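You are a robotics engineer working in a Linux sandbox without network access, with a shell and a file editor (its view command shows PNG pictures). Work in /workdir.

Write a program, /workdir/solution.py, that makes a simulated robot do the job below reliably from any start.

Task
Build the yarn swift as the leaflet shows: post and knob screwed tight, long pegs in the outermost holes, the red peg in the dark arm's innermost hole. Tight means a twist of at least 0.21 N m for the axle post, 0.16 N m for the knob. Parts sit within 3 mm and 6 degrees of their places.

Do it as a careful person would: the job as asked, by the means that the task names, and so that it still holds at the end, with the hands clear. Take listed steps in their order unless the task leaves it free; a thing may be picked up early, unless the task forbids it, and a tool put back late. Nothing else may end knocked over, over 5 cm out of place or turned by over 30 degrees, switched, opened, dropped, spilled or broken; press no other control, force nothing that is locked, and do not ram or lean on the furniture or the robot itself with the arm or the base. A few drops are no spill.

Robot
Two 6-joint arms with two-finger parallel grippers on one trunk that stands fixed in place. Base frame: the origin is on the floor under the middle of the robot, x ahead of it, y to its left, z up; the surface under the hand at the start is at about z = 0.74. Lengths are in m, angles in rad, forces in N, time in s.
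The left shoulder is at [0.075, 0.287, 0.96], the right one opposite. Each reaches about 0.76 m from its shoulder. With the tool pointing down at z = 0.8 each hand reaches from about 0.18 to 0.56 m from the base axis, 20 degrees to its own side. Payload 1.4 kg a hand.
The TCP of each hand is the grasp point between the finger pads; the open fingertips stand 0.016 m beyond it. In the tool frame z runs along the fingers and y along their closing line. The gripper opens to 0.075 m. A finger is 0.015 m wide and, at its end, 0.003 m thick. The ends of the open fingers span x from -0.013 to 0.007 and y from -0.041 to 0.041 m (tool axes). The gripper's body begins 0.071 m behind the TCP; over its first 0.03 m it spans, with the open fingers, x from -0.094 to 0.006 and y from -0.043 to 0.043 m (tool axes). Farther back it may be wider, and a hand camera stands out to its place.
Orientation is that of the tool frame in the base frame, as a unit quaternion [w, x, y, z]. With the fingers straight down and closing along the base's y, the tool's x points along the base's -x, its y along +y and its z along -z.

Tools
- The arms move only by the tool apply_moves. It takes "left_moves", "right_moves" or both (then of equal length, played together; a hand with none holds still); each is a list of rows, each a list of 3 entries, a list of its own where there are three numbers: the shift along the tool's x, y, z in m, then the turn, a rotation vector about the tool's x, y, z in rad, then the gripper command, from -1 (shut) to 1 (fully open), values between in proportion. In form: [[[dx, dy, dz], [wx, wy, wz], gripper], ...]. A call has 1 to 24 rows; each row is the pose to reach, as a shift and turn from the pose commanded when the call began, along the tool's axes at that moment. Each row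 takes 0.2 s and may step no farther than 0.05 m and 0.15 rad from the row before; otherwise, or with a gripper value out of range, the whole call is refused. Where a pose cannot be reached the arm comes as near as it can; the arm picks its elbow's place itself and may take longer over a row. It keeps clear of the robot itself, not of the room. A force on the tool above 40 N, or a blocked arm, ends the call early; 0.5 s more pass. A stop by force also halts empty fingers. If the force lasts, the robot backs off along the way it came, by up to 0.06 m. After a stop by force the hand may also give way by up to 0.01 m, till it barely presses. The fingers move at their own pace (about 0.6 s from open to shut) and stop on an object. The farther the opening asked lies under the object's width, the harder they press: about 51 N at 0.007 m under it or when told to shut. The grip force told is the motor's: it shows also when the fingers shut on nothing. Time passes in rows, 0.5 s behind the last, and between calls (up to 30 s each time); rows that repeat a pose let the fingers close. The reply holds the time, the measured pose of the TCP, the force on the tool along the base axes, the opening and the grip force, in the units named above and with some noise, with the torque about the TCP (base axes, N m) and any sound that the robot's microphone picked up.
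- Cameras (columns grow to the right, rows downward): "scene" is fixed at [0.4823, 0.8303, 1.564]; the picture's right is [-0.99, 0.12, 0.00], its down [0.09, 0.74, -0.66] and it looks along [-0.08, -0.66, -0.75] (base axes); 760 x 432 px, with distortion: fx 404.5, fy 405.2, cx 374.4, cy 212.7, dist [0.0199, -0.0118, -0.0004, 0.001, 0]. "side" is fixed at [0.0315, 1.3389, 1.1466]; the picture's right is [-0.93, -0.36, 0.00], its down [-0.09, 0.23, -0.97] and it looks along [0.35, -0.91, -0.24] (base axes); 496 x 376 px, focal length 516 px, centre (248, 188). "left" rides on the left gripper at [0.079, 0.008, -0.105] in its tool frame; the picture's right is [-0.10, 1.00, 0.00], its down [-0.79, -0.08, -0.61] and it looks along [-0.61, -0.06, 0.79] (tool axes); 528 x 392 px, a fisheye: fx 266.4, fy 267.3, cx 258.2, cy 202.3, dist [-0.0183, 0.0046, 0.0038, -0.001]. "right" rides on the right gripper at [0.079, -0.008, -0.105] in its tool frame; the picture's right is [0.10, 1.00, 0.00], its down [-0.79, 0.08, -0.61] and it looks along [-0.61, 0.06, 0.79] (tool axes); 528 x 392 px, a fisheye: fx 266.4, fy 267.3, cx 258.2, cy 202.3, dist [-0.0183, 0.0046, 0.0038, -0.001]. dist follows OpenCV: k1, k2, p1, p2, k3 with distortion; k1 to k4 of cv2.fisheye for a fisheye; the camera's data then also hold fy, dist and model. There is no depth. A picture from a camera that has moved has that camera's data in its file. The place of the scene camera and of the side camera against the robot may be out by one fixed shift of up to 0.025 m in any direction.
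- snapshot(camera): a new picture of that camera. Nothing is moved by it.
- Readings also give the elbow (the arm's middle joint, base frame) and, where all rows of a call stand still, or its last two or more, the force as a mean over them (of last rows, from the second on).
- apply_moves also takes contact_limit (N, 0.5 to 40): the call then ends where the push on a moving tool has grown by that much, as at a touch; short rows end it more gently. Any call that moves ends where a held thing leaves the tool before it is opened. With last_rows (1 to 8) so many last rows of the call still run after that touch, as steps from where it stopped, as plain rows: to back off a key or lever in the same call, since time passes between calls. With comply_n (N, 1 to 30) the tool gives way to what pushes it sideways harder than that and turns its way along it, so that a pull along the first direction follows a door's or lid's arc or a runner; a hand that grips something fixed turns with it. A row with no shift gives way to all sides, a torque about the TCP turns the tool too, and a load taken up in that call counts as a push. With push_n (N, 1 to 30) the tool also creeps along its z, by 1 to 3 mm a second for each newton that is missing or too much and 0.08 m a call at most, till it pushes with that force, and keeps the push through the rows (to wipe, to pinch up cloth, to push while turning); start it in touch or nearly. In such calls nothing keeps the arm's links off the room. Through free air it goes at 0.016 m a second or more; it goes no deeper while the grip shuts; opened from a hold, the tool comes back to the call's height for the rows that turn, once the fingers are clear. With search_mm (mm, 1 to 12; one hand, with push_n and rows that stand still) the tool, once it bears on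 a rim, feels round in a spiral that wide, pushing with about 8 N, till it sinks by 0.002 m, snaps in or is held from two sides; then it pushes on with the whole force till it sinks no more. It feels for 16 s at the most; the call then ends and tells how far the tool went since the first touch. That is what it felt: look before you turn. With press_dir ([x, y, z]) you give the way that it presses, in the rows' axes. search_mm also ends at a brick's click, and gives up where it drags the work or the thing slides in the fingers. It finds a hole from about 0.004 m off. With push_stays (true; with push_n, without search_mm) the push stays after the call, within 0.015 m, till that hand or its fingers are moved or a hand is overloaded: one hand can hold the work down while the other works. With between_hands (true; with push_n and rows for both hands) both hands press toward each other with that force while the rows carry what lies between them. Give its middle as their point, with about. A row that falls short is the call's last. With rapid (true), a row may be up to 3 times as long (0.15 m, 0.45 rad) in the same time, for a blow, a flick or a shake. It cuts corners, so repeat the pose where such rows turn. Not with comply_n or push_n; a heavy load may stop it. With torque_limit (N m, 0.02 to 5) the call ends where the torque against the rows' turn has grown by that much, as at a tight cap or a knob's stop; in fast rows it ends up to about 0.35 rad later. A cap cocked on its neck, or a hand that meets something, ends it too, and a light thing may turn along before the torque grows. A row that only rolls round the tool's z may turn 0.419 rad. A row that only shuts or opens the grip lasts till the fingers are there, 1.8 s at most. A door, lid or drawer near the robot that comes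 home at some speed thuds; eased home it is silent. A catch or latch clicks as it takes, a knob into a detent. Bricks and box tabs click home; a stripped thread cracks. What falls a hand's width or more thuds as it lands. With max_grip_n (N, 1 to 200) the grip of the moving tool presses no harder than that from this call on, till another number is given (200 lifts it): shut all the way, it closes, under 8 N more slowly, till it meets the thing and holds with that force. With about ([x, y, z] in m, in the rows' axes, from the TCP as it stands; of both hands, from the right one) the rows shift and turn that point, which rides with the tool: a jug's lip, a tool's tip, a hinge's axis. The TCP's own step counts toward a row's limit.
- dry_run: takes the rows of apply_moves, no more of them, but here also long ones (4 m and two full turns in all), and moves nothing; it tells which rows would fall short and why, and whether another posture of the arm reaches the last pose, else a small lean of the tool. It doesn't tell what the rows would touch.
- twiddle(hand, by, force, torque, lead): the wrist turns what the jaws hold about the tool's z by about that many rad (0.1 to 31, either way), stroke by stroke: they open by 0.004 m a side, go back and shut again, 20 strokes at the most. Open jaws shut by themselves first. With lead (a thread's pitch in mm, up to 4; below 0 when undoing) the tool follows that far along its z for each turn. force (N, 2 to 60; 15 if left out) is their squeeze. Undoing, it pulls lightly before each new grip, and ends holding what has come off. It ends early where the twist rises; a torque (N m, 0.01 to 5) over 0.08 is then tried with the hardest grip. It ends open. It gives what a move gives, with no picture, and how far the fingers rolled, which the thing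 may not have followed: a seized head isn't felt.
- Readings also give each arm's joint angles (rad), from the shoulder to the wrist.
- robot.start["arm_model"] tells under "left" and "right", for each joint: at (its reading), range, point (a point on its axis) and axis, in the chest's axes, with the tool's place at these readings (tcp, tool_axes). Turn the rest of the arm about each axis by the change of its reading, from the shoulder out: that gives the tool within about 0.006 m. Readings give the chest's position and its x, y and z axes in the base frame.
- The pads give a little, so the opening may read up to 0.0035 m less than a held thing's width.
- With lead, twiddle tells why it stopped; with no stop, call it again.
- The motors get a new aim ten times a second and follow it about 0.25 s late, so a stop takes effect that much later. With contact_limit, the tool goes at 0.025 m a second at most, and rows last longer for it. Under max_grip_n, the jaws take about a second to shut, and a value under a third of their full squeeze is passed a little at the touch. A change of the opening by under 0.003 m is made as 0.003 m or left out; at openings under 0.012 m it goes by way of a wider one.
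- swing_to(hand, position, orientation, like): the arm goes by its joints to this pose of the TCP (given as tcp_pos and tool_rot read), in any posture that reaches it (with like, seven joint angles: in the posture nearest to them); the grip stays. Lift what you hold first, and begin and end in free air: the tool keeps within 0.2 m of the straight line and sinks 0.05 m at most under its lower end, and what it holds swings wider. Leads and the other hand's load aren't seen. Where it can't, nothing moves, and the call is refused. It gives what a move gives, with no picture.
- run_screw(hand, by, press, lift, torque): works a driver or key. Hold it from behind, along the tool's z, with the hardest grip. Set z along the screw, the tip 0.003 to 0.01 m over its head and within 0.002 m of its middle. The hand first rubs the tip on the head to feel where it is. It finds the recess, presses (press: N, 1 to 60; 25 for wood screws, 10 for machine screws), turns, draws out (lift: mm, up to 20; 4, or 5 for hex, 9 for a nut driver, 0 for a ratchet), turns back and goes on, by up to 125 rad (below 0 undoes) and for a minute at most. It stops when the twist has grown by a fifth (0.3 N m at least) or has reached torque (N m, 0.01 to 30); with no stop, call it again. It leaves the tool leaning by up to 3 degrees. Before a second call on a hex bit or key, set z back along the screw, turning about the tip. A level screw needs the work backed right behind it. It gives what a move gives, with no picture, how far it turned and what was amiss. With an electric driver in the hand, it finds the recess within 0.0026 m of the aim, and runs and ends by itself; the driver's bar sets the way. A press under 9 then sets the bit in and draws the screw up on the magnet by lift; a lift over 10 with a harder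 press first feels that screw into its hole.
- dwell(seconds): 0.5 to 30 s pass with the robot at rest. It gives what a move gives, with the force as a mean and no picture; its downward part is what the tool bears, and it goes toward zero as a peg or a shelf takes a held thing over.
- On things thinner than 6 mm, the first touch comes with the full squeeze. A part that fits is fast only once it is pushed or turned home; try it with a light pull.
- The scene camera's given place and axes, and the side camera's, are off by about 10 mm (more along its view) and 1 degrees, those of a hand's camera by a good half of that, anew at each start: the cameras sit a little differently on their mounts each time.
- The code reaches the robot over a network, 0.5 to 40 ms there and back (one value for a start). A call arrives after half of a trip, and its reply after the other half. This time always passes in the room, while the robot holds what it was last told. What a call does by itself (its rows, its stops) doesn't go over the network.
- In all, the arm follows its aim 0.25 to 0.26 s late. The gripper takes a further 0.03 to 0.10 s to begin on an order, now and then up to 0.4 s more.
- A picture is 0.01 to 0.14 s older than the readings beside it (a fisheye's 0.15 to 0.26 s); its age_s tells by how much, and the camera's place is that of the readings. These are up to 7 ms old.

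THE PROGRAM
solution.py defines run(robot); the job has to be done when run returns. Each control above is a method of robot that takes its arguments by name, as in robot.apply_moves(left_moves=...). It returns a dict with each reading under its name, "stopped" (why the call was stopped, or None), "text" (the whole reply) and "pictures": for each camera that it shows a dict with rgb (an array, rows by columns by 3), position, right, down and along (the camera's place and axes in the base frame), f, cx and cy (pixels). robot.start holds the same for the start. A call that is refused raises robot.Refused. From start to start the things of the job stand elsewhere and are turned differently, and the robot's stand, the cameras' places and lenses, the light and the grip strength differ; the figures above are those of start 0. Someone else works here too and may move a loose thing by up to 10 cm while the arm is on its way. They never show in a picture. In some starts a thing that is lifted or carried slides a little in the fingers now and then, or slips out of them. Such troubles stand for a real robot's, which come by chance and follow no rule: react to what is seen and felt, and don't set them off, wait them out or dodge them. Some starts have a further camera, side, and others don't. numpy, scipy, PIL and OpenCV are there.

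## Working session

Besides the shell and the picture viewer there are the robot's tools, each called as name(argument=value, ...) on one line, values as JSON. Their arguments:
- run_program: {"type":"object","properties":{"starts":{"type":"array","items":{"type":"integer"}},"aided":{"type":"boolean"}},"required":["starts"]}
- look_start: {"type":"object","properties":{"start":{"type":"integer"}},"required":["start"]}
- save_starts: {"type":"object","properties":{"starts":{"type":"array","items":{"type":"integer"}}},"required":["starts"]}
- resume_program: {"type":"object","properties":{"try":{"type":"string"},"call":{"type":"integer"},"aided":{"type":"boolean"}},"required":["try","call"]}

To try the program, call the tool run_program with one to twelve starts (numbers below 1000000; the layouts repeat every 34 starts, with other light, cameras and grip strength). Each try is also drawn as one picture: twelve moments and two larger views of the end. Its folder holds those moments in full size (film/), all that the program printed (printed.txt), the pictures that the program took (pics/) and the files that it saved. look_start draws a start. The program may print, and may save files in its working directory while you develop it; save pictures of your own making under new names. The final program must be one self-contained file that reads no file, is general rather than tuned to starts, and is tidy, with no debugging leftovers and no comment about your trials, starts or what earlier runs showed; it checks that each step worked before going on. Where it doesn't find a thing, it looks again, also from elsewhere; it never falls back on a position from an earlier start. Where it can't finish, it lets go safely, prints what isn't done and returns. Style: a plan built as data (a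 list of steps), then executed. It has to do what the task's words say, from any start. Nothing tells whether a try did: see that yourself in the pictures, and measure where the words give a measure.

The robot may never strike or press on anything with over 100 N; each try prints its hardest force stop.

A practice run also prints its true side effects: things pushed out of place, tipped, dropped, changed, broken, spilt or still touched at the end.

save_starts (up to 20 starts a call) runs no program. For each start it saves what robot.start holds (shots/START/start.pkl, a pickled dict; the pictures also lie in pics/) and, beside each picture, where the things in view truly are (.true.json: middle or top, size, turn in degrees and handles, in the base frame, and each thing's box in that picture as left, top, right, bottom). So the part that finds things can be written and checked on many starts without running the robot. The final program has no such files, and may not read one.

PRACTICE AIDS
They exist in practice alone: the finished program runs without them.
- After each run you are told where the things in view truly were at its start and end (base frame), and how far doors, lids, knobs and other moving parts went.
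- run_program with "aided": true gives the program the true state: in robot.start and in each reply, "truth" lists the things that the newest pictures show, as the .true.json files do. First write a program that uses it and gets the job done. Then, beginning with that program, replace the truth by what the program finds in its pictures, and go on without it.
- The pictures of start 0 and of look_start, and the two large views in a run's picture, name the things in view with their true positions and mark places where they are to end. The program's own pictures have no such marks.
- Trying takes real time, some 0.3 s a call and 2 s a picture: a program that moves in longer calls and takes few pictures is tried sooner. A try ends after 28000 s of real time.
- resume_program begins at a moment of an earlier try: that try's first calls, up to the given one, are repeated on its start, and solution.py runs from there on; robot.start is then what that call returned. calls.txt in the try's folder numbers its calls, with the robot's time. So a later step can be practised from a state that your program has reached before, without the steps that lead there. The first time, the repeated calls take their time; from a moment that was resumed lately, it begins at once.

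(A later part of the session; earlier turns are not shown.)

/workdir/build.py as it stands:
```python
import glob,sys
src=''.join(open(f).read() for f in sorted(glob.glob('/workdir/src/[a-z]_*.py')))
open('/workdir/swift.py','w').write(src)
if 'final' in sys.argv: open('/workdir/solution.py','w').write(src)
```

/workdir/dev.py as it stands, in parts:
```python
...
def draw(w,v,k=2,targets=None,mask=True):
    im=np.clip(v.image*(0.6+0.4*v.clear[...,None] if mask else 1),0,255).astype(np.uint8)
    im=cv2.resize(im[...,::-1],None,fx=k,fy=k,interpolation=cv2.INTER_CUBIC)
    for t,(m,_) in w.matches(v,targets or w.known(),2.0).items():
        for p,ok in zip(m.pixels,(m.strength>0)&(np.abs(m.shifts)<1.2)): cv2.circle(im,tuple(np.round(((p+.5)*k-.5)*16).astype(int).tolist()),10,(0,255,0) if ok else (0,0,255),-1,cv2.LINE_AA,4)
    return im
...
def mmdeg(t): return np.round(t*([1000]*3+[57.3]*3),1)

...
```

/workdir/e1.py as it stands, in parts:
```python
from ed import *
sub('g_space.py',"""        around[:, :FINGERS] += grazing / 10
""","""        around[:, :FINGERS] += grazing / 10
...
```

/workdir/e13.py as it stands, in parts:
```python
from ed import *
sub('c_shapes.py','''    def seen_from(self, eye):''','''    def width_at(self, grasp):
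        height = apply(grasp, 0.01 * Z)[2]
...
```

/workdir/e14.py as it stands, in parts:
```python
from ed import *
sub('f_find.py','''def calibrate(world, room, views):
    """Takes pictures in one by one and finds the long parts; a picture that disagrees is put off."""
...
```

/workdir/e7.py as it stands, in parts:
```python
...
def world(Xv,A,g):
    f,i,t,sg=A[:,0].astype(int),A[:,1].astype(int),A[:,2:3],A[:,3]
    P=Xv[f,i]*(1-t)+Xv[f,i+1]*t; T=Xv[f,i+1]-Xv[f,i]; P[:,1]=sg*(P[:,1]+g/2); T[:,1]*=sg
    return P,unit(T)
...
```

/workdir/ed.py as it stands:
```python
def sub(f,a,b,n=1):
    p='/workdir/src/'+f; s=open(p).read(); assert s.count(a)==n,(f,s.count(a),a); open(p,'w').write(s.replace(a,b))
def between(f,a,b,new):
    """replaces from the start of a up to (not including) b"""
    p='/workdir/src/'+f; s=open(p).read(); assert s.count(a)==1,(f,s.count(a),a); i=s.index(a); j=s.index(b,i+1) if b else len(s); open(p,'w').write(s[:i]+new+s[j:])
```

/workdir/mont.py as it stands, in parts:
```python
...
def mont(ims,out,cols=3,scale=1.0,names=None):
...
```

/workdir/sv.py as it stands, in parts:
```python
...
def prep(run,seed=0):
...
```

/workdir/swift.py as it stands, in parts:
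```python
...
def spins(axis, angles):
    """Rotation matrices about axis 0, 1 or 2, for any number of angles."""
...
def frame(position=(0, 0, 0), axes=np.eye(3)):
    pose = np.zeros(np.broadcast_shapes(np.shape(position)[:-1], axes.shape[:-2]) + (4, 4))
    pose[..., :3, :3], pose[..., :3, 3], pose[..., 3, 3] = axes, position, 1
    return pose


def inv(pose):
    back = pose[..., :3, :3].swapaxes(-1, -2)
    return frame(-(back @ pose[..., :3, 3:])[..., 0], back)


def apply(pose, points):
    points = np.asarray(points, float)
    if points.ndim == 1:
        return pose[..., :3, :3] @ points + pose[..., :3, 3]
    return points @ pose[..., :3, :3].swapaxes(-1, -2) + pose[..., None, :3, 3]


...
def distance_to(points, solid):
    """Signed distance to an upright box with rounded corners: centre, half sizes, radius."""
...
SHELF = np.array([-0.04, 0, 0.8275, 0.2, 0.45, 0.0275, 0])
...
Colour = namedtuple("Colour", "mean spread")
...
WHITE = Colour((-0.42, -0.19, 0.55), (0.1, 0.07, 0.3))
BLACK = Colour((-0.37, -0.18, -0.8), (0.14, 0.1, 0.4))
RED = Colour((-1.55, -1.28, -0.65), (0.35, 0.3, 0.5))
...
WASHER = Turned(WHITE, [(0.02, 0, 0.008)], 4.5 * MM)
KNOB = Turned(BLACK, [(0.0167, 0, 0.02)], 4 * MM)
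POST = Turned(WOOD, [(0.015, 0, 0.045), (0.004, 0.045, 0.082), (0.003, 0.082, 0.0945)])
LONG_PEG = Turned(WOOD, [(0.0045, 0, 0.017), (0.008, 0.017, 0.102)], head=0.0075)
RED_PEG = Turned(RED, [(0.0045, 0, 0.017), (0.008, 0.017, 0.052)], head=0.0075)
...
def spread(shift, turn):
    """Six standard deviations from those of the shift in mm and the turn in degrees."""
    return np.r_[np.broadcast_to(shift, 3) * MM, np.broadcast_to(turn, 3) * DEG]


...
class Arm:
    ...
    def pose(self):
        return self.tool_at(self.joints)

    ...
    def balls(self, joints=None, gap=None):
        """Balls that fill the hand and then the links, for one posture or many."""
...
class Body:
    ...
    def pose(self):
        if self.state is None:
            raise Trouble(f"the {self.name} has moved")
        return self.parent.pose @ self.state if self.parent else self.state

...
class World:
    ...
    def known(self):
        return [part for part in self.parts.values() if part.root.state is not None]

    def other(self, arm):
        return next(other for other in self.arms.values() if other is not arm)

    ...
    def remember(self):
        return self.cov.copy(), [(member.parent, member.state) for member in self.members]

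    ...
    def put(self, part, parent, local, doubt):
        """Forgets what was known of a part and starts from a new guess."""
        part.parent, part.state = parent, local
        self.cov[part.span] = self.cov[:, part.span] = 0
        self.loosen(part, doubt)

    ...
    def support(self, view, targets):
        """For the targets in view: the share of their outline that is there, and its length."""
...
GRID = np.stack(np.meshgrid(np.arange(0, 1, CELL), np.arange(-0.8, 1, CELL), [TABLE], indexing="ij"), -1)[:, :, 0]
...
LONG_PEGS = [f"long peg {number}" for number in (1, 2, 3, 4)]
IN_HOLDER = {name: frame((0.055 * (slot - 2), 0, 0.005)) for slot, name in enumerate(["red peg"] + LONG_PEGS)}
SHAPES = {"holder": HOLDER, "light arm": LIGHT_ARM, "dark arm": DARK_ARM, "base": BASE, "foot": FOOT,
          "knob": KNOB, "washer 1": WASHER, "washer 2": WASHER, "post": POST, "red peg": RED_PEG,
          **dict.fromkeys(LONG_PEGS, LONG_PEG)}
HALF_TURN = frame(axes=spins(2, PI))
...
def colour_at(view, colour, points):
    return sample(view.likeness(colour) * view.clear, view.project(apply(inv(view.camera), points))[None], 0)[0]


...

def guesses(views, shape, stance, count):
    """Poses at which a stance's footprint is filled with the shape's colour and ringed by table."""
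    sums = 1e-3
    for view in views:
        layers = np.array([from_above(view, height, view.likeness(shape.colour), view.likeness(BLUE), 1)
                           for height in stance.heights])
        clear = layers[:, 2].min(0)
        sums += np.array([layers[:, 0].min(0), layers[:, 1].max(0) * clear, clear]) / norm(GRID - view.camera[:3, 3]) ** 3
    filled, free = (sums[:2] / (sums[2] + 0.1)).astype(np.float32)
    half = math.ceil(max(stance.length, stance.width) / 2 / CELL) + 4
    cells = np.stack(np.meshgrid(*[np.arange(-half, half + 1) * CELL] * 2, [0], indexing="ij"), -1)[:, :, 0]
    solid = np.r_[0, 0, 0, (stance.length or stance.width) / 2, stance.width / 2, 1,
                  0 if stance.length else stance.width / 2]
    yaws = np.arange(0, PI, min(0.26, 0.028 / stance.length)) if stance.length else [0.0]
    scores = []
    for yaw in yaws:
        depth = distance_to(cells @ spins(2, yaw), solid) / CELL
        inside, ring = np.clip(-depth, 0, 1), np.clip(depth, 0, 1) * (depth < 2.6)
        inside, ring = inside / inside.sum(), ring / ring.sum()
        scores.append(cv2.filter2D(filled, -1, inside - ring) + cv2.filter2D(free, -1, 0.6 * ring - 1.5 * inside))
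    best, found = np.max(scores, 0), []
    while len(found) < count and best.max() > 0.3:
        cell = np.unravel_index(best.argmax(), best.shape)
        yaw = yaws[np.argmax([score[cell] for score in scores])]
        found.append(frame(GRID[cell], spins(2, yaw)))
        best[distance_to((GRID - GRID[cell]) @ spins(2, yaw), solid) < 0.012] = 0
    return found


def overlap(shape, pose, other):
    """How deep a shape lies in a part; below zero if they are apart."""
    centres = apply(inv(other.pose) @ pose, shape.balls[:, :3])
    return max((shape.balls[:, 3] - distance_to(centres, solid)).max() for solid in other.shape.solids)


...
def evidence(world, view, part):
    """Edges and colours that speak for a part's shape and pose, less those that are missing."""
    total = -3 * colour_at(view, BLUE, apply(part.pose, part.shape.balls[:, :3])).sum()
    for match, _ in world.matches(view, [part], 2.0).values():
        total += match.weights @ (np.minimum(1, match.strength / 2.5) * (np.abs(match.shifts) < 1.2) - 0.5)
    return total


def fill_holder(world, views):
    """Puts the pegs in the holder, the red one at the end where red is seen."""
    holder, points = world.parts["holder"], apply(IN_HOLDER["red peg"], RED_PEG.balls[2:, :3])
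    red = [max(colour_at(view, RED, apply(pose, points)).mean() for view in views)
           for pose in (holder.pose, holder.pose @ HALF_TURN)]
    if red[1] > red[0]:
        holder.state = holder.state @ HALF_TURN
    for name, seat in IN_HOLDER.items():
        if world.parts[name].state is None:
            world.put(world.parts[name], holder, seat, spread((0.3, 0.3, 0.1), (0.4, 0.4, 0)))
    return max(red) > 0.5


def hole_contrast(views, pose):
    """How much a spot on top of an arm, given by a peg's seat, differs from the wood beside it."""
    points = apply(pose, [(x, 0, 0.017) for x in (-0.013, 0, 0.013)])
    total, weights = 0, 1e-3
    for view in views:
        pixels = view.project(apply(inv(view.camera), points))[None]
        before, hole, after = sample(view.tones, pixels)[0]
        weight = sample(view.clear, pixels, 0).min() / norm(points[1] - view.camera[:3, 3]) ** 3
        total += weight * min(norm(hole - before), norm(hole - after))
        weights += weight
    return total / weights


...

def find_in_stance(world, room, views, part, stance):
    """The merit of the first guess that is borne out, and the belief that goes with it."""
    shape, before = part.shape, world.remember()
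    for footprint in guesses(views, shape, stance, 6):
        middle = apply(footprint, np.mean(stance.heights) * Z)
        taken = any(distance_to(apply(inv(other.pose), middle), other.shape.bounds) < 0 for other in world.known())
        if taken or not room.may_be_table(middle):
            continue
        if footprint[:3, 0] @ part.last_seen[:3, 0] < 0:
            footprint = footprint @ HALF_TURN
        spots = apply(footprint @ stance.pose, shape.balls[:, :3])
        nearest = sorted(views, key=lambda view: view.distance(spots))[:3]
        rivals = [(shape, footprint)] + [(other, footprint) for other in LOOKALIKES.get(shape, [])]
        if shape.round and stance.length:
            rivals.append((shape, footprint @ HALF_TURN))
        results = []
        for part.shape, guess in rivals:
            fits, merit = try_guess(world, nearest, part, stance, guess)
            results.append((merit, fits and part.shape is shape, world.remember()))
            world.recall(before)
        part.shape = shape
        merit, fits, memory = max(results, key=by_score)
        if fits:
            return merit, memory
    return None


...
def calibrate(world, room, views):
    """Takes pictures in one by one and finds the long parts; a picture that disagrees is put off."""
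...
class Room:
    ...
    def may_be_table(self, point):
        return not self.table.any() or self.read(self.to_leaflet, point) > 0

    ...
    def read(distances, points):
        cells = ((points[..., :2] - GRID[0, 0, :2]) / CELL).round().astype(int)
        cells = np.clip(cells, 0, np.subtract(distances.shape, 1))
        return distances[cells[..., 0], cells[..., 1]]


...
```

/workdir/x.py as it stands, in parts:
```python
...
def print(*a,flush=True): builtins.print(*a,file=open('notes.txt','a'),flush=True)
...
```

View /workdir/v/a.png

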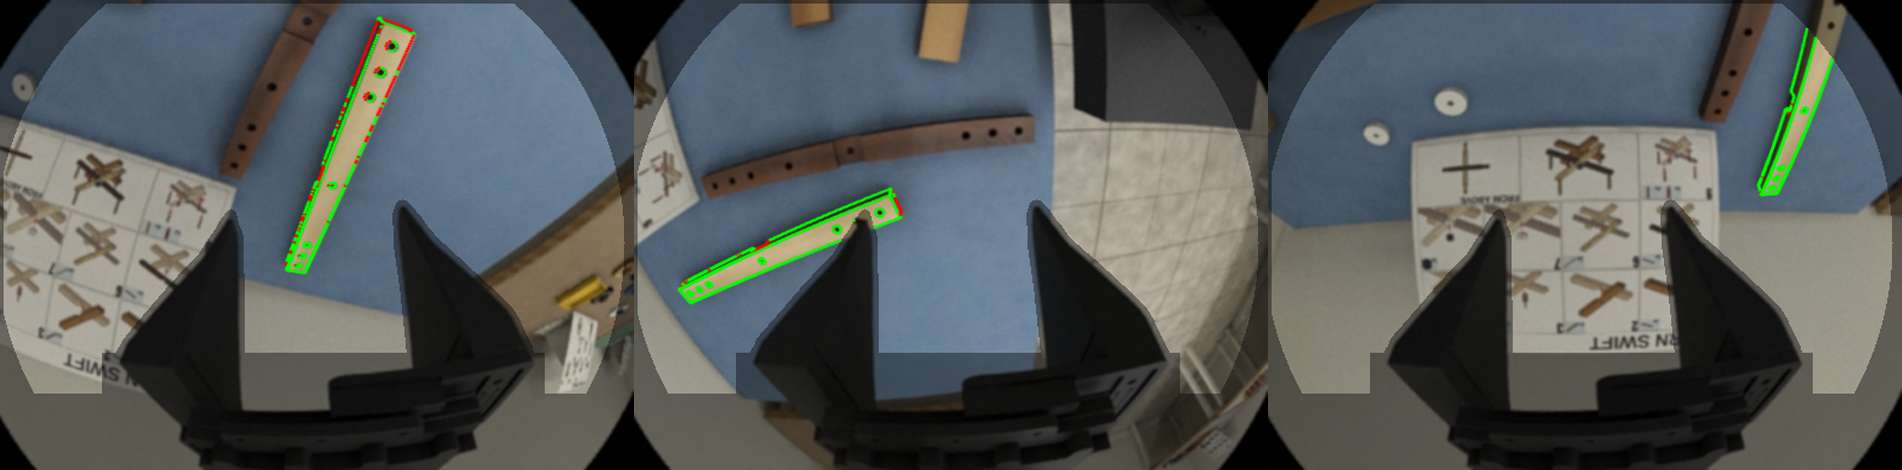

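```bash
cd /workdir; export OMP_NUM_THREADS=1; cat > e15.py <<'E'
from ed import *
sub('c_shapes.py','BLACK = Colour((-0.37, -0.18, -0.8), (0.14, 0.1, 0.4))','BLACK = Colour((-0.3, -0.15, -0.9), (0.14, 0.1, 0.4))')
sub('f_find.py','''"knob": KNOB, "washer 1": WASHER, "washer 2": WASHER, "post": POST,''','''"washer 1": WASHER, "washer 2": WASHER, "knob": KNOB, "post": POST,''')
sub('f_find.py','''def guesses(views, shape, stance, count):
    """Poses at which a stance's footprint is filled with the shape's colour and ringed by table."""''','''def guesses(views, shape, stance):
    """Yields poses at which a footprint is filled with the shape's colour and ringed by table, the best first."""''')
between('f_find.py','    best, found = np.max(scores, 0), []','def overlap','''    best = np.max(scores, 0)
    while best.max() > 0.3:
        cell = np.unravel_index(best.argmax(), best.shape)
        yaw = yaws[np.argmax([score[cell] for score in scores])]
        yield frame(GRID[cell], spins(2, yaw))
        best[distance_to((GRID - GRID[cell]) @ spins(2, yaw), solid) < 0.012] = 0


''')
between('f_find.py','def fill_holder','def hole_contrast','''def fill_holder(world, views):
    """Puts the pegs in the holder, and tells whether it showed at which end the red one is."""
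    holder, lead = world.parts["holder"], 0
    for name in ("red peg", LONG_PEGS[-1]):
        shape = SHAPES[name]
        points = apply(holder.pose @ [IN_HOLDER[name], HALF_TURN @ IN_HOLDER[name]], shape.balls[-4:, :3])
        lead += sum(colour_at(view, shape.colour, points[0]).mean() - colour_at(view, shape.colour, points[1]).mean()
                    for view in views)
    if lead < 0:
        holder.state = holder.state @ HALF_TURN
    for name, seat in IN_HOLDER.items():
        if world.parts[name].state is None:
            world.put(world.parts[name], holder, seat, spread((0.3, 0.3, 0.1), (0.4, 0.4, 0)))
    return abs(lead) > 0.6


''')
between('f_find.py','def find_in_stance','        if footprint[:3, 0] @','''def find_in_stance(world, room, views, part, stance):
    """The merit of the first guess that is borne out, and the belief that goes with it."""
    def is_free(footprint):
        middle = apply(footprint, np.mean(stance.heights) * Z)
        taken = any(distance_to(apply(inv(other.pose), middle), other.shape.bounds) < 0 for other in world.known())
        return not taken and room.may_be_table(middle)

    shape, before = part.shape, world.remember()
    for footprint in islice(filter(is_free, guesses(views, shape, stance)), 4):
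''')
sub('g_space.py','''        return not self.table.any() or self.read(self.to_leaflet, point) > 0''','''        under_shelf = distance_to(point * (1, 1, 0) + SHELF[2] * Z, SHELF) < -0.02
        return not under_shelf and (not self.table.any() or self.read(self.to_leaflet, point) > 0)''')
E
python3 e15.py; sed -n 1,32p src/a_geom.py; python3 - <<'E'
import swift
print(swift.RED_PEG.balls, swift.LONG_PEG.balls)
E
```

```text
"""Builds the yarn swift with two arms, guided by the cameras on the hands.

One Kalman filter holds the poses of all parts and the calibration of both arms; every
picture corrects it by the edges of the parts. A sampling planner chooses hands, grasps,
places to regrasp and paths. The job itself is the list of steps at the end of the file.
"""
import math
from collections import namedtuple
from contextlib import contextmanager, suppress
from operator import itemgetter

import cv2
import numpy as np
from scipy import linalg, ndimage
from scipy.spatial.transform import Rotation


class Trouble(Exception):
    """Something didn't go as planned; the step may be tried again."""


# ---------------------------------------------------------------- geometry

X, Y, Z = np.eye(3)
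DOWN = np.diag([-1.0, 1.0, -1.0])
PI = math.pi
DEG = PI / 180
MM = 0.001
TABLE = 0.74
by_score = itemgetter(0)


[[0.     0.     0.0045 0.0045]
 [0.     0.     0.0125 0.0045]
 [0.     0.     0.025  0.008 ]
 [0.     0.     0.0345 0.008 ]
 [0.     0.     0.044  0.008 ]
 [0.     0.     0.0595 0.0075]] [[0.     0.     0.0045 0.0045]
 [0.     0.     0.0125 0.0045]
 [0.     0.     0.025  0.008 ]
 [0.     0.     0.0365 0.008 ]
 [0.     0.     0.048  0.008 ]
 [0.     0.     0.0595 0.008 ]
 [0.     0.     0.071  0.008 ]
 [0.     0.     0.0825 0.008 ]
 [0.     0.     0.094  0.008 ]
 [0.     0.     0.1095 0.0075]]
```

```bash
cd /workdir; export OMP_NUM_THREADS=1; sed -i 's/^from operator import itemgetter/from itertools import islice\nfrom operator import itemgetter/' src/a_geom.py; python3 build.py; timeout 570 python3 sv.py
```

```text
024_start14 21s [([0.99, 0.94], 0)] final [0.98, 0.93] 15 []
024_start1 24s [([0.96, 0.96], 0)] final [0.95, 0.95] 9 []
024_start16 23s [([0.94, 0.87], 0)] final [0.88, 0.87] 9 []
024_start2 23s [([0.9, 0.88], 0)] final [0.91, 0.88] 19 []
024_start27 23s [([0.98, 0.9], 0)] final [0.96, 0.9] 11 []
024_start21 26s [([0.91, 0.96], 1)] final [0.91, 0.93] 6 []
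024_start28 20s [([0.97, 0.96], 0)] final [0.96, 0.95] 14 []
024_start3 22s [([0.96, 0.91], 0)] final [0.95, 0.89] 6 []
024_start5 24s [([0.94, 0.89], 0)] final [0.93, 0.89] 4 []
024_start6 22s [([0.97, 0.93], 0)] final [0.94, 0.93] 17 []
024_start9 21s [([0.89, 0.89], 0)] final [0.91, 0.9] 13 []
024_start8 21s [([0.98, 0.91], 0)] final [0.96, 0.9] 6 []
027_start14 20s [([0.99, 0.93], 0)] final [0.97, 0.92] 14 []
027_start16 23s [([0.94, 0.9], 0)] final [0.89, 0.87] 11 []
027_start2 23s [([0.95, 0.89], 0)] final [0.93, 0.88] 20 []
027_start21 26s [([0.92, 0.94], 0)] final [0.9, 0.93] 6 []
027_start24 24s [([0.97, 0.99], 0)] final [0.96, 0.97] 11 []
027_start27 23s [([0.93, 0.9], 0)] final [0.96, 0.91] 13 []
027_start28 20s [([0.98, 0.96], 0)] final [0.97, 0.95] 14 []
027_start6 26s [([0.93, 0.93], 0)] final [0.93, 0.92] 8 []
027_start5 41s [([0.37, 0.58], 2), ([0.96, 0.88], 0)] final [0.96, 0.89] 4 []
027_start9 21s [([0.94, 0.89], 0)] final [0.94, 0.9] 15 []
032_start10 26s [([0.94, 0.95], 0)] final [0.92, 0.95] 8 []
032_start12 23s [([0.86, 0.89], 0)] final [0.89, 0.9] 16 ['no light arm']
032_start13 21s [([0.96, 0.87], 0)] final [0.94, 0.87] 10 []
032_start17 18s [([0.98, 0.92], 0)] final [0.97, 0.92] 7 []
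032_start19 20s [([0.95, 0.89], 0)] final [0.94, 0.87] 5 []
032_start20 23s [([0.96, 0.89], 0)] final [0.95, 0.89] 12 []
032_start22 20s [([0.97, 0.92], 0)] final [0.95, 0.91] 3 []
032_start36 25s [([0.9, 0.92], 0)] final [0.89, 0.91] 20 []
032_start40 25s [([0.95, 0.92], 0)] final [0.94, 0.93] 18 []
032_start43 22s [([0.96, 0.91], 0)] final [0.96, 0.91] 14 []
032_start15 174s [([0.26, 0.88], 1), ([0.27, 0.85], 1), ([0.2, 0.92], 1), ([0.28, 0.92], 1), ([0.27, 0.88], 1), ([0.28, 0.92], 1), ([0.86, 0.92], 1), ([0.3, 0.92], 1), ([0.21, 0.25], 3), ([0.37, 0.21], 2)] final [0.88, 0.91] 10 []
032_start5 58s [([0.36, 0.37], 1), ([0.32, 0.89], 0), ([0.97, 0.89], 0)] final [0.97, 0.9] 4 []
```

```bash
cd /workdir; cat src/h_rig.py src/l_hands.py src/m_fitting.py
```

```text
# ---------------------------------------------------------------- talking to the robot

ROWS_PER_CALL = 24


class Rig:
    """Moves the arms in terms of their true poses and keeps the belief up with the readings."""

    def __init__(self, robot):
        self.robot, self.world, self.room = robot, World(SHAPES), Room()
        self.arms, self.parts = list(self.world.arms.values()), self.world.parts
        self.aims, self.openings, self.shut = {}, dict.fromkeys(self.arms, FULL_GAP), set()
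        self.take(robot.start)
        for arm in self.arms:
            self.resync(arm)

    def take(self, reply):
        self.reply = reply
        for arm in self.arms:
            joints = np.delete(self.reading(arm, "joint angles"), 2)
            # The position of the TCP is read more finely than the joints are.
            slopes = joint_jacobian(arm.side, joints)[:3]
            miss = self.reading(arm, "tcp_pos") - forward(arm.side, joints)[0][:3, 3]
            joints += slopes.T @ np.linalg.solve(slopes @ slopes.T + 0.04 * np.eye(3), miss)
            self.world.move_arm(arm, joints)
            arm.gap = float(self.reading(arm, "finger_gap"))

    def reading(self, arm, name):
        return np.array(self.reply[f"{arm.name}_{name}"])

    def call(self, control, **arguments):
        try:
            self.take(getattr(self.robot, control)(**arguments))
        except self.robot.Refused as refusal:
            raise Trouble(f"{control} was refused: {refusal}") from refusal
        return self.reply

    def picture(self, arm):
        picture = self.robot.snapshot(camera=arm.name)["pictures"][arm.name]
        return View(picture, arm, self.world.other(arm))

    def resync(self, arm):
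        self.aims[arm] = forward(arm.side, arm.joints)[0]

    def send(self, arm, aims, **options):
        """Plays frames, given as the tool is read, as rows. Tells whether all were played."""
        for first in range(0, len(aims), ROWS_PER_CALL):
            batch = aims[first:first + ROWS_PER_CALL]
            steps = inv(self.aims[arm]) @ batch
            grip = -1 if arm in self.shut else 2 * self.openings[arm] / FULL_GAP - 1
            rows = [[step[:3, 3].tolist(), rotvec(step).tolist(), grip] for step in steps]
            reply = self.call("apply_moves", **{f"{arm.name}_moves": rows}, **options)
            self.aims[arm] = batch[-1]
            if reply["stopped"] or "out of reach" in reply["text"] or "leant on" in reply["text"]:
                self.resync(arm)
                return False
        return True

    def follow(self, arm, path, speed=1.0):
        """Goes along postures, easing in and out."""
        tools = forward(arm.side, path)[0]
        steps = inv(tools[:-1]) @ tools[1:]
        rows = np.r_[0, np.cumsum(np.maximum(norm(steps[:, :3, 3]) / 0.04, norm(rotvec(steps)) / 0.12) + 1e-9)]
        count = math.ceil(rows[-1] / speed) + 2
        pace = np.minimum(np.minimum(np.arange(count) + 1, np.arange(count)[::-1] + 1), 3).cumsum()
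        places = np.r_[pace, pace[-1]] / pace[-1] * rows[-1]
        joints = np.stack([np.interp(places, rows, column) for column in path.T], -1)
        if not self.send(arm, forward(arm.side, joints)[0]):
            raise Trouble(f"the {arm.name} arm was stopped on its way")
        lag = offset(self.aims[arm], forward(arm.side, arm.joints)[0])
        if norm(lag[:3]) > 0.012 or norm(lag[3:]) > 2.5 * DEG:
            self.resync(arm)

    def obstacles(self, *without):
        return [part for part in self.world.known() if part.root.parent is None and part not in without]

    def go_to(self, arm, joints):
        """Takes a free path to a posture."""
        load = self.world.held_by(arm)
        space = Space(self.room, self.obstacles(), [(arm, arm.joints) for arm in self.arms])
        gap = arm.gap if arm in self.shut else self.openings[arm]
        path = find_path(space, arm, joints, gap, load, self.world.random)
        self.follow(arm, path, 0.6 if load else 1.0)

    def go(self, arm, tool):
        self.go_to(arm, np.clip(arm.joints_for(tool)[0], LOWEST + 0.01, HIGHEST - 0.01))

    def aimed(self, arm):
        """The true pose that the present command stands for."""
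        return arm.tool_at(backward(arm.side, self.aims[arm])[0])

    def trace(self, arm, tools, **options):
        """Plays true poses as rows."""
        return self.send(arm, forward(arm.side, arm.joints_for(np.asarray(tools))[0])[0], **options)

    def slide(self, arm, *tools, pace=0.012):
        """Goes in straight lines from pose to pose."""
        rows = [self.aimed(arm)]
        for tool in tools:
            start, twist = rows[-1], offset(rows[-1], tool)
            count = math.ceil(max(norm(twist[:3]) / pace, norm(twist[3:]) / 0.08, 1))
            rows += [nudge(start, twist * share) for share in np.linspace(0, 1, count + 1)[1:]] + [tool]
        if not self.trace(arm, rows[1:]):
            raise Trouble(f"the {arm.name} arm was stopped on its way")

    def shut_hand(self, arm):
        self.shut.add(arm)
        self.send(arm, np.array([self.aims[arm]] * 3))

    def open_hand(self, arm, opening=None):
        self.shut.discard(arm)
        self.openings[arm] = opening or self.openings[arm]
        self.send(arm, np.array([self.aims[arm]] * 3))

    def grips(self, arm, part):
        width = part.shape.width_at(part.grasp)
        return abs(arm.gap - width + 0.001) < min(0.005, 0.6 * width)

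    def lift(self, arm, height, pace=0.012):
        self.slide(arm, shifted(arm.pose, height * Z), pace=pace)


class Descent:
    """Lowers a hand step by step, learning how far it comes to rest from its command."""

    def __init__(self, rig, arm):
        self.rig, self.arm, self.lag, self.steps = rig, arm, np.zeros(6), 0

    def to(self, tool, lift=0.0, pace=0.002):
        """Comes down on a pose, after first rising over it if a lift is given."""
        aim = nudge(tool, -self.lag)
        self.rig.slide(self.arm, *[shifted(aim, lift * Z)] * (lift > 0), aim, pace=pace)
        return offset(tool, self.arm.pose)

    def learn(self, miss):
        self.steps += 1
        self.lag += np.clip(miss, -spread(10, 2), spread(10, 2)) / min(self.steps, 3)

    def through_air(self, tool, pace=0.004):
        self.learn(self.to(tool, pace=pace))


# ---------------------------------------------------------------- picking and placing

# What the pads leave open of a gripped part's pose, in the tool's axes.
BETWEEN_PADS = spread((np.inf, 0.3, np.inf), (0.3, np.inf, 0.3))


def firmly_held(part):
    """Whether a held part shows where it is thought to be and hasn't slid far. A peg has length to spare."""
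    slid = norm((inv(part.local) - part.grasp)[:3, 3])
    return not part.in_doubt and (slid < 0.008 or part.name in IN_HOLDER)


class Hands(Eyes):
    """Takes parts up and sets them down."""

    def reach_for(self, arm, part, grasp, rise):
        """Brings the open fingers down around a part, looking on the way."""
        spots, descent = part.shape.balls[:, :3], Descent(self, arm)
        planned = apply(part.pose, spots)

        def tool(height):
            if part.root.state is None or norm(apply(part.pose, spots) - planned).max() > 0.012:
                raise Trouble(f"the {part.name} has moved")
            return shifted(part.pose @ grasp, height * Z)

        self.rest(self.world.other(arm))
        part.grasp, self.openings[arm] = grasp, opening_for(part.shape)
        self.go(arm, tool(rise))
        self.look(arm)
        descent.through_air(tool(0.02))
        self.look(arm)
        descent.through_air(tool(0.005))
        descent.to(tool(0), pace=0.001)

    def close_on(self, arm, part):
        self.shut_hand(arm)
        if not self.grips(arm, part):
            raise Trouble(f"the fingers missed the {part.name}")

    def grip(self, part, hop):
        world, arm = self.world, hop.arm
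        self.reach_for(arm, part, hop.grasp, hop.source.rise)
        self.close_on(arm, part)
        world.attach(part, arm)
        world.loosen(part, spread((1, 3, 1), (2, 1, 2)))
        world.pin(part, inv(hop.grasp), BETWEEN_PADS)

    def pick(self, part, hop):
        self.grip(part, hop)
        self.slide(hop.arm, shifted(self.aimed(hop.arm), hop.source.rise * Z), pace=0.006)
        self.look(hop.arm)

    def let_go(self, arm, part, parent, rise):
        """Opens the fingers and lifts them off."""
        self.world.attach(part, parent)
        self.open_hand(arm)
        self.lift(arm, rise)

    def ratings(self, arm, part, place):
        """Scores for the poses of a place, with the part held as it is."""
        return rate(self.space(), arm, part.shape, place._replace(leeway=LEEWAY), inv(part.local)[None])[:, 0]

    def best_pose(self, arm, part, place):
        scores = self.ratings(arm, part, place)
        if not np.isfinite(scores).any():
            raise Trouble(f"the {part.name} can't be brought there as it is held")
        return place.poses[scores.argmax()]

    def put_down(self, arm, part, place):
        pose, descent = self.best_pose(arm, part, place), Descent(self, arm)
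        self.rest(self.world.other(arm))
        self.go(arm, shifted(pose, place.rise * Z) @ inv(part.local))
        self.look(arm)
        descent.through_air(shifted(pose, 0.012 * Z) @ inv(part.local))
        descent.to(shifted(pose, -0.004 * Z) @ inv(part.local))
        self.let_go(arm, part, None, rise_over(part.shape, pose))
        self.world.loosen(part, spread(2, 3))
        lay(self.world, part, stance_of(part))
        self.look(arm)

    def access(self, part, space=None, leeway=0.0):
        """The score of the best grasp on a part where it lies."""
        place = as_it_lies(part.shape, part.pose, leeway)
        return rate_all(space or self.space(part), self.arms, part.shape, place).max()

    def best_pull(self, root, point, shift):
        """The best way to drag a part by a point, or else by a pinch; None if there is none."""
        crowded, free = self.space(root), self.space(*self.family(root))
        gap, options = opening_for(root.shape) if point is None else 0, []
        for arm in self.arms:
            tools, scores = pinches(root) if point is None else touches(arm, point)
            for space, share in ((crowded, 0), (free, 0.5), (free, 1)):
                moved = shifted(tools, share * shift)
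                scores = scores + ease(arm, moved, HOVER) / 2
                if (fit := np.isfinite(scores)).any():
                    clearance = space.clearance(arm, arm.joints_for(moved[fit])[0], gap, grazing=0.015)
                    scores[fit] += np.where(clearance > MM, 80 * np.minimum(clearance, 0.01), -np.inf)
            options.append((scores.max(), Pull(arm, root, inv(root.pose) @ tools[scores.argmax()], shift, point is None)))
        score, pull = max(options, key=by_score)
        return pull if np.isfinite(score) else None

    def plan_pull(self, root, part, length):
        """A way to drag a part, or another one, so that the part is easier to get at."""
        free = self.space(*self.family(root))

        def worth(pose):
            with self.world.supposing(root, pose):
                return max(self.access(part), -4) - 20 * awkwardness(part)

        def room_left(poses):
            balls = balls_at(root.shape, poses)
            return min(free.around(balls).min(), self.room.read(self.room.inland, balls.mean(-2)).min() - 0.025)

        enough, now, options = min(0.008, room_left(root.pose) - MM), worth(root.pose), []
        shifts = np.concatenate([size * spins(2, np.arange(12) * PI / 6)[..., 0] for size in (length / 2, length)])
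        for point, way in [(None, 0 * Z)] + catches(root):
            for shift in shifts[unit(shifts) @ way >= 0.8 * norm(way)]:
                poses = dragged(root, point, shift)
                if room_left(poses) > enough and (value := worth(poses[-1])) > now + 0.2:
                    options.append((value + 2 * (point is None) - 5 * norm(shift), point, shift))
        options.sort(key=lambda option: -option[0])
        return next(filter(None, (self.best_pull(root, point, shift) for _, point, shift in options)), None)

    def drag(self, pull):
        """Slides a part along the table, and looks where it has got to."""
        arm, root, descent = pull.arm, pull.part, Descent(self, pull.arm)
        self.note("drag", root.name, arm.name, pull.touch[:3, 3], lean(root.pose @ pull.touch), pull.shift, pull.pinched)
        self.rest(self.world.other(arm))
        self.openings[arm] = opening_for(root.shape) if pull.pinched else 0.004
        self.go(arm, shifted(root.pose @ pull.touch, HOVER * Z))
        self.look(arm)
        if root.state is None:
            raise Trouble(f"the {root.name} has moved")
        tool = root.pose @ pull.touch
        descent.through_air(shifted(tool, 0.02 * Z))
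        tool, force = nudge(tool, -descent.lag), 0 if pull.pinched else 7 if root.shape.round else 1
        if not pull.pinched:
            self.shut_hand(arm)
        self.slide(arm, tool, arm.bearing_down(tool, force), pace=0.003)
        self.shut_hand(arm)
        self.note("down", offset(root.pose @ pull.touch, arm.pose), self.reading(arm, "contact_force"), arm.gap)
        self.trace(arm, arm.bearing_down(shifted(tool, strung(0 * Z, pull.shift, 0.004)[1:]), force))
        self.note("dragged", offset(root.pose @ pull.touch, arm.pose), self.reading(arm, "contact_force"))
        self.open_hand(arm)
        self.lift(arm, HOVER, pace=0.006)
        if pull.pinched:
            root.state = shifted(root.pose, pull.shift)
            self.world.loosen(root, NUDGED)
            self.look(arm)
        else:
            self.world.forget(root)
        self.locate(root)
        self.note("now", root.pose[:3, 3] - root.last_seen[:3, 3])

    def recover(self):
        """After a trouble: opens the hands that carry nothing and raises both."""
        for arm in self.arms:
            part = self.world.held_by(arm)
            if part and not self.grips(arm, part):
                self.world.forget(part)
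            with suppress(Trouble):
                self.resync(arm)
                if not self.world.held_by(arm):
                    self.open_hand(arm)
                if arm.pose[2, 3] < 0.97:
                    heights = np.arange(14) * 0.005
                    spare = freedom(*arm.joints_for(shifted(arm.pose, np.outer(heights, Z))))
                    self.lift(arm, heights[spare >= min(0, spare[0])].max(), pace=0.006)
                    self.find_missing([self.look(arm)])


# ---------------------------------------------------------------- fitting parts into their seats

SEARCH = [np.zeros(3)] + [radius * MM * spins(2, 2.4 * k)[:, 0]
                          for k, radius in enumerate(np.linspace(0.6, 2.0, 10))]
# Height of the TCP over a screw's seat while it is turned.
SCREW_GRIP = {POST: 0.036, KNOB: 0.027}
# How far above its seat a screw stands before it is turned.
THREAD_LENGTH = 0.007
# The angle by which the rotor tips between its washers when one arm is pressed down.
ROTOR_PLAY = 3.3 * DEG
# How far the fingers may lean while they bring a part into its seat.
STEEPEST = {POST: 10 * DEG, KNOB: 10 * DEG, WASHER: 22 * DEG, DARK_ARM: 36 * DEG, LIGHT_ARM: 36 * DEG}


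def place_at(parts, part, seat):
    pose = parts[seat.parent].pose @ seat.local
    return Place(equivalents(part.shape, pose), seat.depth + 0.02, STEEPEST.get(part.shape, PI))


def seated(part, seat):
    """The pose in its seat that is nearest to a part's own."""
    turn = heading(inv(seat.local) @ part.local)
    turns_freely = part.shape.round or part.shape is DARK_ARM
    return seat.local @ frame(axes=spins(2, turn if turns_freely else turn - wrap(turn, PI)))


def sits(part, seat):
    if part.parent is None or part.parent.name != seat.parent:
        return False
    miss = offset(seated(part, seat), part.local)
    return norm(miss[:2]) < 3 * MM and miss[2] < 3 * MM and norm(miss[3:]) < 5 * DEG


class Fitting(Descent):
    """Brings a held part down into a seat; where it catches, it is lifted and tried a little aside."""

    def __init__(self, rig, arm, part, seat, pose):
        super().__init__(rig, arm)
        self.part, self.seat, self.parent = part, seat, rig.parts[seat.parent]
        self.local, self.tipped = inv(self.parent.pose) @ pose, frame()
        self.aside, self.tries = np.zeros(3), iter(SEARCH)

    def home(self):
        if self.parent.root.state is None:
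            raise Trouble(f"the {self.parent.name} has moved")
        return self.parent.pose @ self.tipped @ self.local

    def tool(self, height):
        return shifted(self.home(), self.aside + height * Z) @ inv(self.part.local)

    def height(self):
        return (self.part.pose - self.home())[2, 3]

    def bearing(self):
        return self.rig.reading(self.arm, "contact_force")[2]

    def look(self):
        self.rig.look(self.arm)
        if not firmly_held(self.part):
            raise Trouble(f"the {self.part.name} has shifted in the fingers")

    def approach(self):
        self.rig.rest(self.rig.world.other(self.arm))
        self.rig.go(self.arm, self.tool(self.seat.depth + 0.025))
        self.look()
        self.through_air(self.tool(self.seat.depth + 0.014))
        self.through_air(self.tool(self.seat.depth + 0.009))
        self.look()
        self.through_air(self.tool(self.seat.depth + 0.003))

    def jostle(self, share):
        """Allows for what the touch may have done to the swift."""
        self.rig.world.loosen(self.parent.root, share * JOSTLED)
        if self.parent.mover is not self.parent.root:
            self.rig.world.loosen(self.parent.mover, share * ROTOR_BUMPED)

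    def try_aside(self, height):
        """Looks again, and comes down to just over a catch at the next place to be tried."""
        self.look()
        self.aside = next(self.tries, None)
        if self.aside is None or height > self.seat.depth + 0.009:
            self.rig.world.loosen(self.part, SLIP / 3)
            raise Trouble(f"the {self.part.name} doesn't go in")
        self.through_air(self.tool(height + 0.003))

    def lower(self, rest=0.0):
        """For a loose fit, in which the part comes to rest at some height."""
        self.approach()
        target, enough = np.inf, rest + min(0.004, (self.seat.depth - rest) / 2)
        while target > rest - 0.002 or self.height() > enough:
            target = max(self.height() - 0.011, rest - 0.005)
            self.to(self.tool(target), pace=0.0015)
            self.rig.note("lower", offset(self.home(), self.part.pose), self.aside)
            if (height := self.height()) > max(enough, target + 0.004):
                self.to(self.tool(height + 0.009), pace=0.004)
                self.jostle(0.35)
                self.try_aside(height)
        self.jostle(0.7)

    def press(self, force):
        """Presses a peg for as long as it sinks. The rotor first tips as far as it can."""
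        self.tipped = frame(axes=rot(ROTOR_PLAY * np.cross(Z, unit(self.local[:3, 3] * [1, 1, 0]))))
        before = np.inf
        while -0.011 < self.height() < before - 0.8 * MM:
            before = self.height()
            self.rig.slide(self.arm, self.arm.bearing_down(self.tool(before), force), pace=0.003)
            self.rig.note("press", force, offset(self.home(), self.part.pose), self.rig.reading(self.arm, "contact_force"))

    def enter(self):
        """For a peg's tight fit: it is in when it bears low down, or when the rotor hangs on it."""
        self.approach()
        depth = self.seat.depth
        while True:
            self.to(self.tool(depth - 0.006), pace=0.0015)
            self.press(11)
            if self.height() > 0.005:
                self.press(17)
            if self.height() < 0.005 and self.bearing() > 5:
                return
            self.tipped = frame()
            self.to(self.tool(depth + 0.009), pace=0.004)
            self.rig.note("up", self.bearing(), self.height())
            if self.bearing() < -2.5 and self.height() < depth + 0.004:
                return
            self.jostle(0.7)
            self.try_aside(depth)

    def press_home(self, force):
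        """Presses a peg that stands in its hole, and lets the rotor come level again."""
        self.press(force)
        if self.height() > 0:
            self.press(23)
        self.tipped, self.aside = frame(), np.zeros(3)
        self.rig.slide(self.arm, self.tool(0.002), pace=0.003)
        self.jostle(1)


class Fitter(Hands):
    """Screws, turns the rotor and checks seats."""

    def confirm(self, part, seat):
        """Checks by pictures that a part which was let go sits in its seat."""
        world, believed = self.world, self.world.remember()
        arm = min(self.arms, key=lambda arm: norm((arm.pose - part.pose)[:3, 3]))
        world.put(part, part.parent, seated(part, seat), spread(0.3, 0.7))
        view = self.look(arm)
        self.note("seat", part.name, offset(seated(part, seat), part.local), self.verdict(view, part), np.round(world.support(view, [part]).get(part, (0, 0)), 2))
        if not (sits(part, seat) and self.verdict(view, part)):
            world.recall(believed)
            world.loosen(part, spread(2, 2))
            self.lift(arm, 0.015)
            view = self.look(arm)
            self.note("seat2", part.name, offset(seated(part, seat), part.local), self.verdict(view, part))
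            if part.state is None or not sits(part, seat) or self.verdict(view, part) is False:
                raise Trouble(f"the {part.name} isn't in its seat")
        world.pin(part, seated(part, seat), spread(0.2, 0.2))
        if part.shape.round:
            part.state = seat.local

    def turning_range(self, arm, part, seat, grasp):
        """The pose from which a screw can be turned farthest clockwise, and that angle."""
        place = place_at(self.parts, part, seat)
        scores = rate(self.space(part), arm, part.shape, place, grasp[None])[:, 0]
        good = scores > scores.max() - 0.6
        runs = [np.argmin(np.r_[good[start::-1], good[:start:-1]]) for start in range(len(good))]
        if max(runs) < 4:
            raise Trouble("there is no room to turn the hand")
        return place.poses[np.argmax(runs)], (max(runs) - 1) * 2 * PI / len(good)

    def stroke(self, arm, part, seat, span, wanted):
        """Turns a gripped screw clockwise by span, bearing down on it. Tells whether it got tight."""
        axis = apply(self.parts[seat.parent].pose, seat.local[:3, 3])
        yaw, height = heading(arm.pose), arm.pose[2, 3] - axis[2]

        def tool(angle, force):
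            return arm.bearing_down(frame(axis + height * Z, tool_axes(yaw + PI - angle)), force)

        self.slide(arm, tool(0, 12), pace=0.004)
        free = self.trace(arm, tool(np.r_[np.arange(0.1, span, 0.1), span], 12), torque_limit=0.12)
        angle, twists = span / 2 + wrap(yaw - heading(arm.pose) - span / 2), [0, 0]
        self.note("stroke", angle, self.reading(arm, "moment"), self.reading(arm, "contact_force"), offset(tool(angle, 0), arm.pose), height)
        while not free and angle < span and len(twists) < 26 and np.mean(twists[-2:]) < wanted:
            angle += 0.03
            self.slide(arm, tool(angle, 24), pace=0.005)
            twists.append(self.reading(arm, "moment")[2])
        if not free:
            self.note("twists", np.round(twists, 2).tolist(), self.reading(arm, "contact_force"), offset(tool(angle, 0), arm.pose))
        self.slide(arm, frame(axis + (height + 0.002) * Z, tool_axes(heading(arm.pose) + PI)), pace=0.005)
        return np.mean(twists[-2:]) >= wanted

    def screw_down(self, arm, part, seat, wanted):
        """Turns a screw that stands on its thread until it takes the twist wanted."""
        world, grasp = self.world, frame(SCREW_GRIP[part.shape] * Z, DOWN)
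        start, span = self.turning_range(arm, part, seat, grasp)
        yaw = heading(start)

        def tool(angle):
            return frame(apply(part.parent.pose, seat.local[:3, 3]), spins(2, yaw - angle)) @ grasp

        def turned_by():
            return span / 2 + wrap(yaw - PI - heading(arm.pose) - span / 2)

        if arm not in self.shut:
            self.reach_for(arm, part, inv(part.pose) @ tool(0), HOVER)
            self.close_on(arm, part)
        for _ in range(25):
            tight = self.stroke(arm, part, seat, span - turned_by(), wanted)
            self.open_hand(arm)
            world.loosen(part.root, JOSTLED)
            world.loosen(part, spread((0, 0, 1), 0))
            if part.shape is KNOB:
                world.loosen(self.parts["dark arm"], ROTOR_BUMPED / 2)
            if tight:
                return
            self.trace(arm, tool(np.r_[np.arange(turned_by(), 0, -0.12), 0, 0]))
            self.look(arm)
            if part.root.state is None:
                raise Trouble("the base has moved")
            self.slide(arm, tool(0))
            self.close_on(arm, part)
        raise Trouble(f"the {part.name} doesn't get tight")

    def rotor_angle(self):
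        return heading(inv(self.parts["base"].pose) @ self.parts["dark arm"].pose)

    def rotor_turned(self, angle):
        """The dark arm's pose on the post if the rotor is turned on by an angle."""
        return frame(axes=spins(2, angle)) @ self.parts["dark arm"].local

    def supposing_turn(self, angle):
        return self.world.supposing(self.parts["dark arm"], self.rotor_turned(angle))

    def plan_sweep(self, angle):
        """The best hand, bar and grasp with which to lead the rotor through an angle."""
        options = []
        for bar in (self.parts["dark arm"], self.parts["light arm"]):
            grasps, merits = GRASPS[bar.shape]
            radii = np.abs(grasps[:, 0, 3])
            grasps, merits = grasps[radii > 0.05], (merits + 25 * radii)[radii > 0.05]
            for arm in self.arms:
                scores = 0
                for share in np.linspace(0, 1, 6):
                    with self.supposing_turn(share * angle):
                        place = as_it_lies(bar.shape, bar.pose)
                        scores = np.minimum(scores, rate(self.space(), arm, bar.shape, place, grasps))
                way, index = np.unravel_index((scores + merits).argmax(), scores.shape)
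                options.append((scores[way, index] + merits[index], arm, bar, (frame(), HALF_TURN)[way] @ grasps[index]))
        return max(options, key=by_score)

    def sweep(self, angle):
        """Leads the rotor round with the fingers astride one of its arms."""
        for angle in (angle, angle / 2):
            score, arm, bar, grasp = self.plan_sweep(angle)
            if np.isfinite(score):
                break
        else:
            raise Trouble("no hand can turn the rotor")
        self.note("sweep", angle / DEG, arm.name, bar.name, grasp[:3, 3], score)
        self.reach_for(arm, bar, grasp, HOVER)
        self.open_hand(arm, bar.shape.width + 0.004)
        hub, start = bar.pose[:3, 3], arm.pose
        angles = np.r_[strung([0], [angle + math.copysign(0.04, angle)], 0.05)[1:, 0], angle + math.copysign(0.04, angle)]
        aim = self.aimed(arm)
        self.trace(arm, [turned(aim, hub, step * Z) for step in angles])
        bar.mover.state = self.rotor_turned(heading(arm.pose @ inv(start)))
        self.open_hand(arm, opening_for(bar.shape))
        self.lift(arm, HOVER)
        self.world.loosen(self.parts["dark arm"], ROTOR_BUMPED)
        self.world.loosen(bar.root, JOSTLED)
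        self.look(arm)

    def turn_rotor(self, target, tolerance):
        """Turns the rotor until the dark arm stands at an angle to the base."""
        for _ in range(7):
            angle = wrap(target - self.rotor_angle())
            self.note("rotor", angle / DEG)
            if abs(angle) < tolerance:
                return
            self.sweep(angle / math.ceil(abs(angle) / (0.6 * PI)))
        raise Trouble("the rotor doesn't stay where it is turned")

    def note(self, *what):
        pass
```

```bash
cd /workdir; export OMP_NUM_THREADS=1; cat > t17.py <<'E'
from sv import *
run,_,seed=sys.argv[1].partition(':'); j,views,th=prep(run,int(seed or 0)); w=j.world
of=swift.find_plain_bar; oa=swift.agreement; seen=[]
def snap(v,txt):
    im=draw(w,v,1); cv2.putText(im,txt,(5,385),0,.6,(0,255,255),2); seen.append(im)
def f(world,room,v):
    before={p for p in world.known()}; r=of(world,room,v)
    for p in set(world.known())-before:
        if p.parent is None:
            t=f'{views.index(v)} {p.name} {evidence(world,v,p):.0f} {np.round(world.support(v,[p]).get(p,0),2)}'; print('   found',t,p.pose[:2,3],mmdeg(v.arm.state[1])[3:]); snap(v,t)
    return r
def a(world,vs):
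    r=oa(world,vs)
    if len(vs)==1: print('view',views.index(vs[0]),round(r,2),{p.name[:7]:np.round(x,2).tolist() for p,x in world.support(vs[0],world.known()).items() if not p.shape.round}); r<.7 and snap(vs[0],f'{views.index(vs[0])} put off')
    return r
swift.find_plain_bar=f; swift.agreement=a
calibrate(w,j.room,views); mont(seen[:12],'v/a.png',4,.95)
print([(t['name'],np.round(t['centre'][:2],3).tolist()) for t in th])
E
python3 t17.py 032_start15
```

```text
view 0 1.0 {}
   found 0 light arm 69 [ 0.99 72.58] [0.542 0.337] [ -0.1 -10.8   0.3]
view 1 1.0 {}
view 2 0.64 {'light a': [0.32, 22.87]}
view 3 0.44 {'light a': [0.31, 85.18]}
view 4 0.44 {'light a': [0.32, 100.93]}
view 5 0.58 {'light a': [0.52, 150.76]}
view 6 0.89 {'light a': [0.87, 154.53]}
view 7 0.96 {'light a': [0.95, 79.3]}
   found 7 dark arm 80 [  0.88 105.72] [0.487 0.244] [ 2.3  2.4 -0.2]
   found 7 base 74 [ 0.97 99.68] [0.439 0.121] [ 2.3  2.6 -0.2]
view 8 1.0 {'light a': [1.0, 2.29], 'dark ar': [1.0, 57.21], 'base': [1.0, 64.83]}
   found 8 foot 81 [  0.94 135.08] [ 0.502 -0.129] [ 1.8  2.  -1.1]
view 9 0.82 {'light a': [0.34, 89.31], 'dark ar': [0.99, 113.15], 'base': [0.98, 128.38], 'foot': [0.8, 128.81]}
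view 10 0.98 {'light a': [0.97, 21.37], 'dark ar': [0.87, 25.4], 'base': [1.0, 21.95], 'foot': [1.0, 90.79]}
view 11 0.64 {'foot': [0.58, 117.14]}
view 2 0.27 {'light a': [0.32, 19.81], 'dark ar': [0.3, 81.63], 'base': [0.24, 91.98], 'foot': [0.14, 114.68]}
view 3 0.41 {'light a': [0.45, 85.0], 'dark ar': [0.53, 77.57], 'base': [0.13, 63.13], 'foot': [0.32, 57.04]}
view 4 0.48 {'light a': [0.71, 107.09], 'dark ar': [0.14, 89.63], 'base': [0.11, 14.12]}
view 5 0.2 {'light a': [0.17, 158.04], 'dark ar': [0.06, 72.12]}
view 11 0.64 {'foot': [0.58, 117.14]}
view 2 0.27 {'light a': [0.32, 19.81], 'dark ar': [0.3, 81.66], 'base': [0.24, 92.77], 'foot': [0.14, 114.67]}
view 3 0.33 {'light a': [0.32, 85.14], 'dark ar': [0.51, 78.03], 'base': [0.16, 66.33], 'foot': [0.05, 56.54]}
view 4 0.46 {'light a': [0.68, 107.09], 'dark ar': [0.12, 89.64], 'base': [0.11, 13.63]}
view 5 0.24 {'light a': [0.24, 157.96], 'dark ar': [0.05, 72.49]}
view 11 0.64 {'foot': [0.58, 117.14]}
[('swift base', [0.437, 0.156]), ('cross foot', [0.509, -0.092]), ('glide washer', [0.712, -0.196]), ('glide washer', [0.261, -0.136]), ('dark arm', [0.483, 0.284]), ('light arm', [0.543, 0.403]), ('long peg', [0.49, -0.291]), ('long peg', [0.544, -0.298]), ('long peg', [0.599, -0.305]), ('long peg', [0.653, -0.312]), ('short peg', [0.435, -0.284]), ('axle post', [0.327, -0.406]), ('knob', [0.5, -0.006]), ('peg holder', [0.544, -0.298]), ('leaflet', [0.811, 0.096])]
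```

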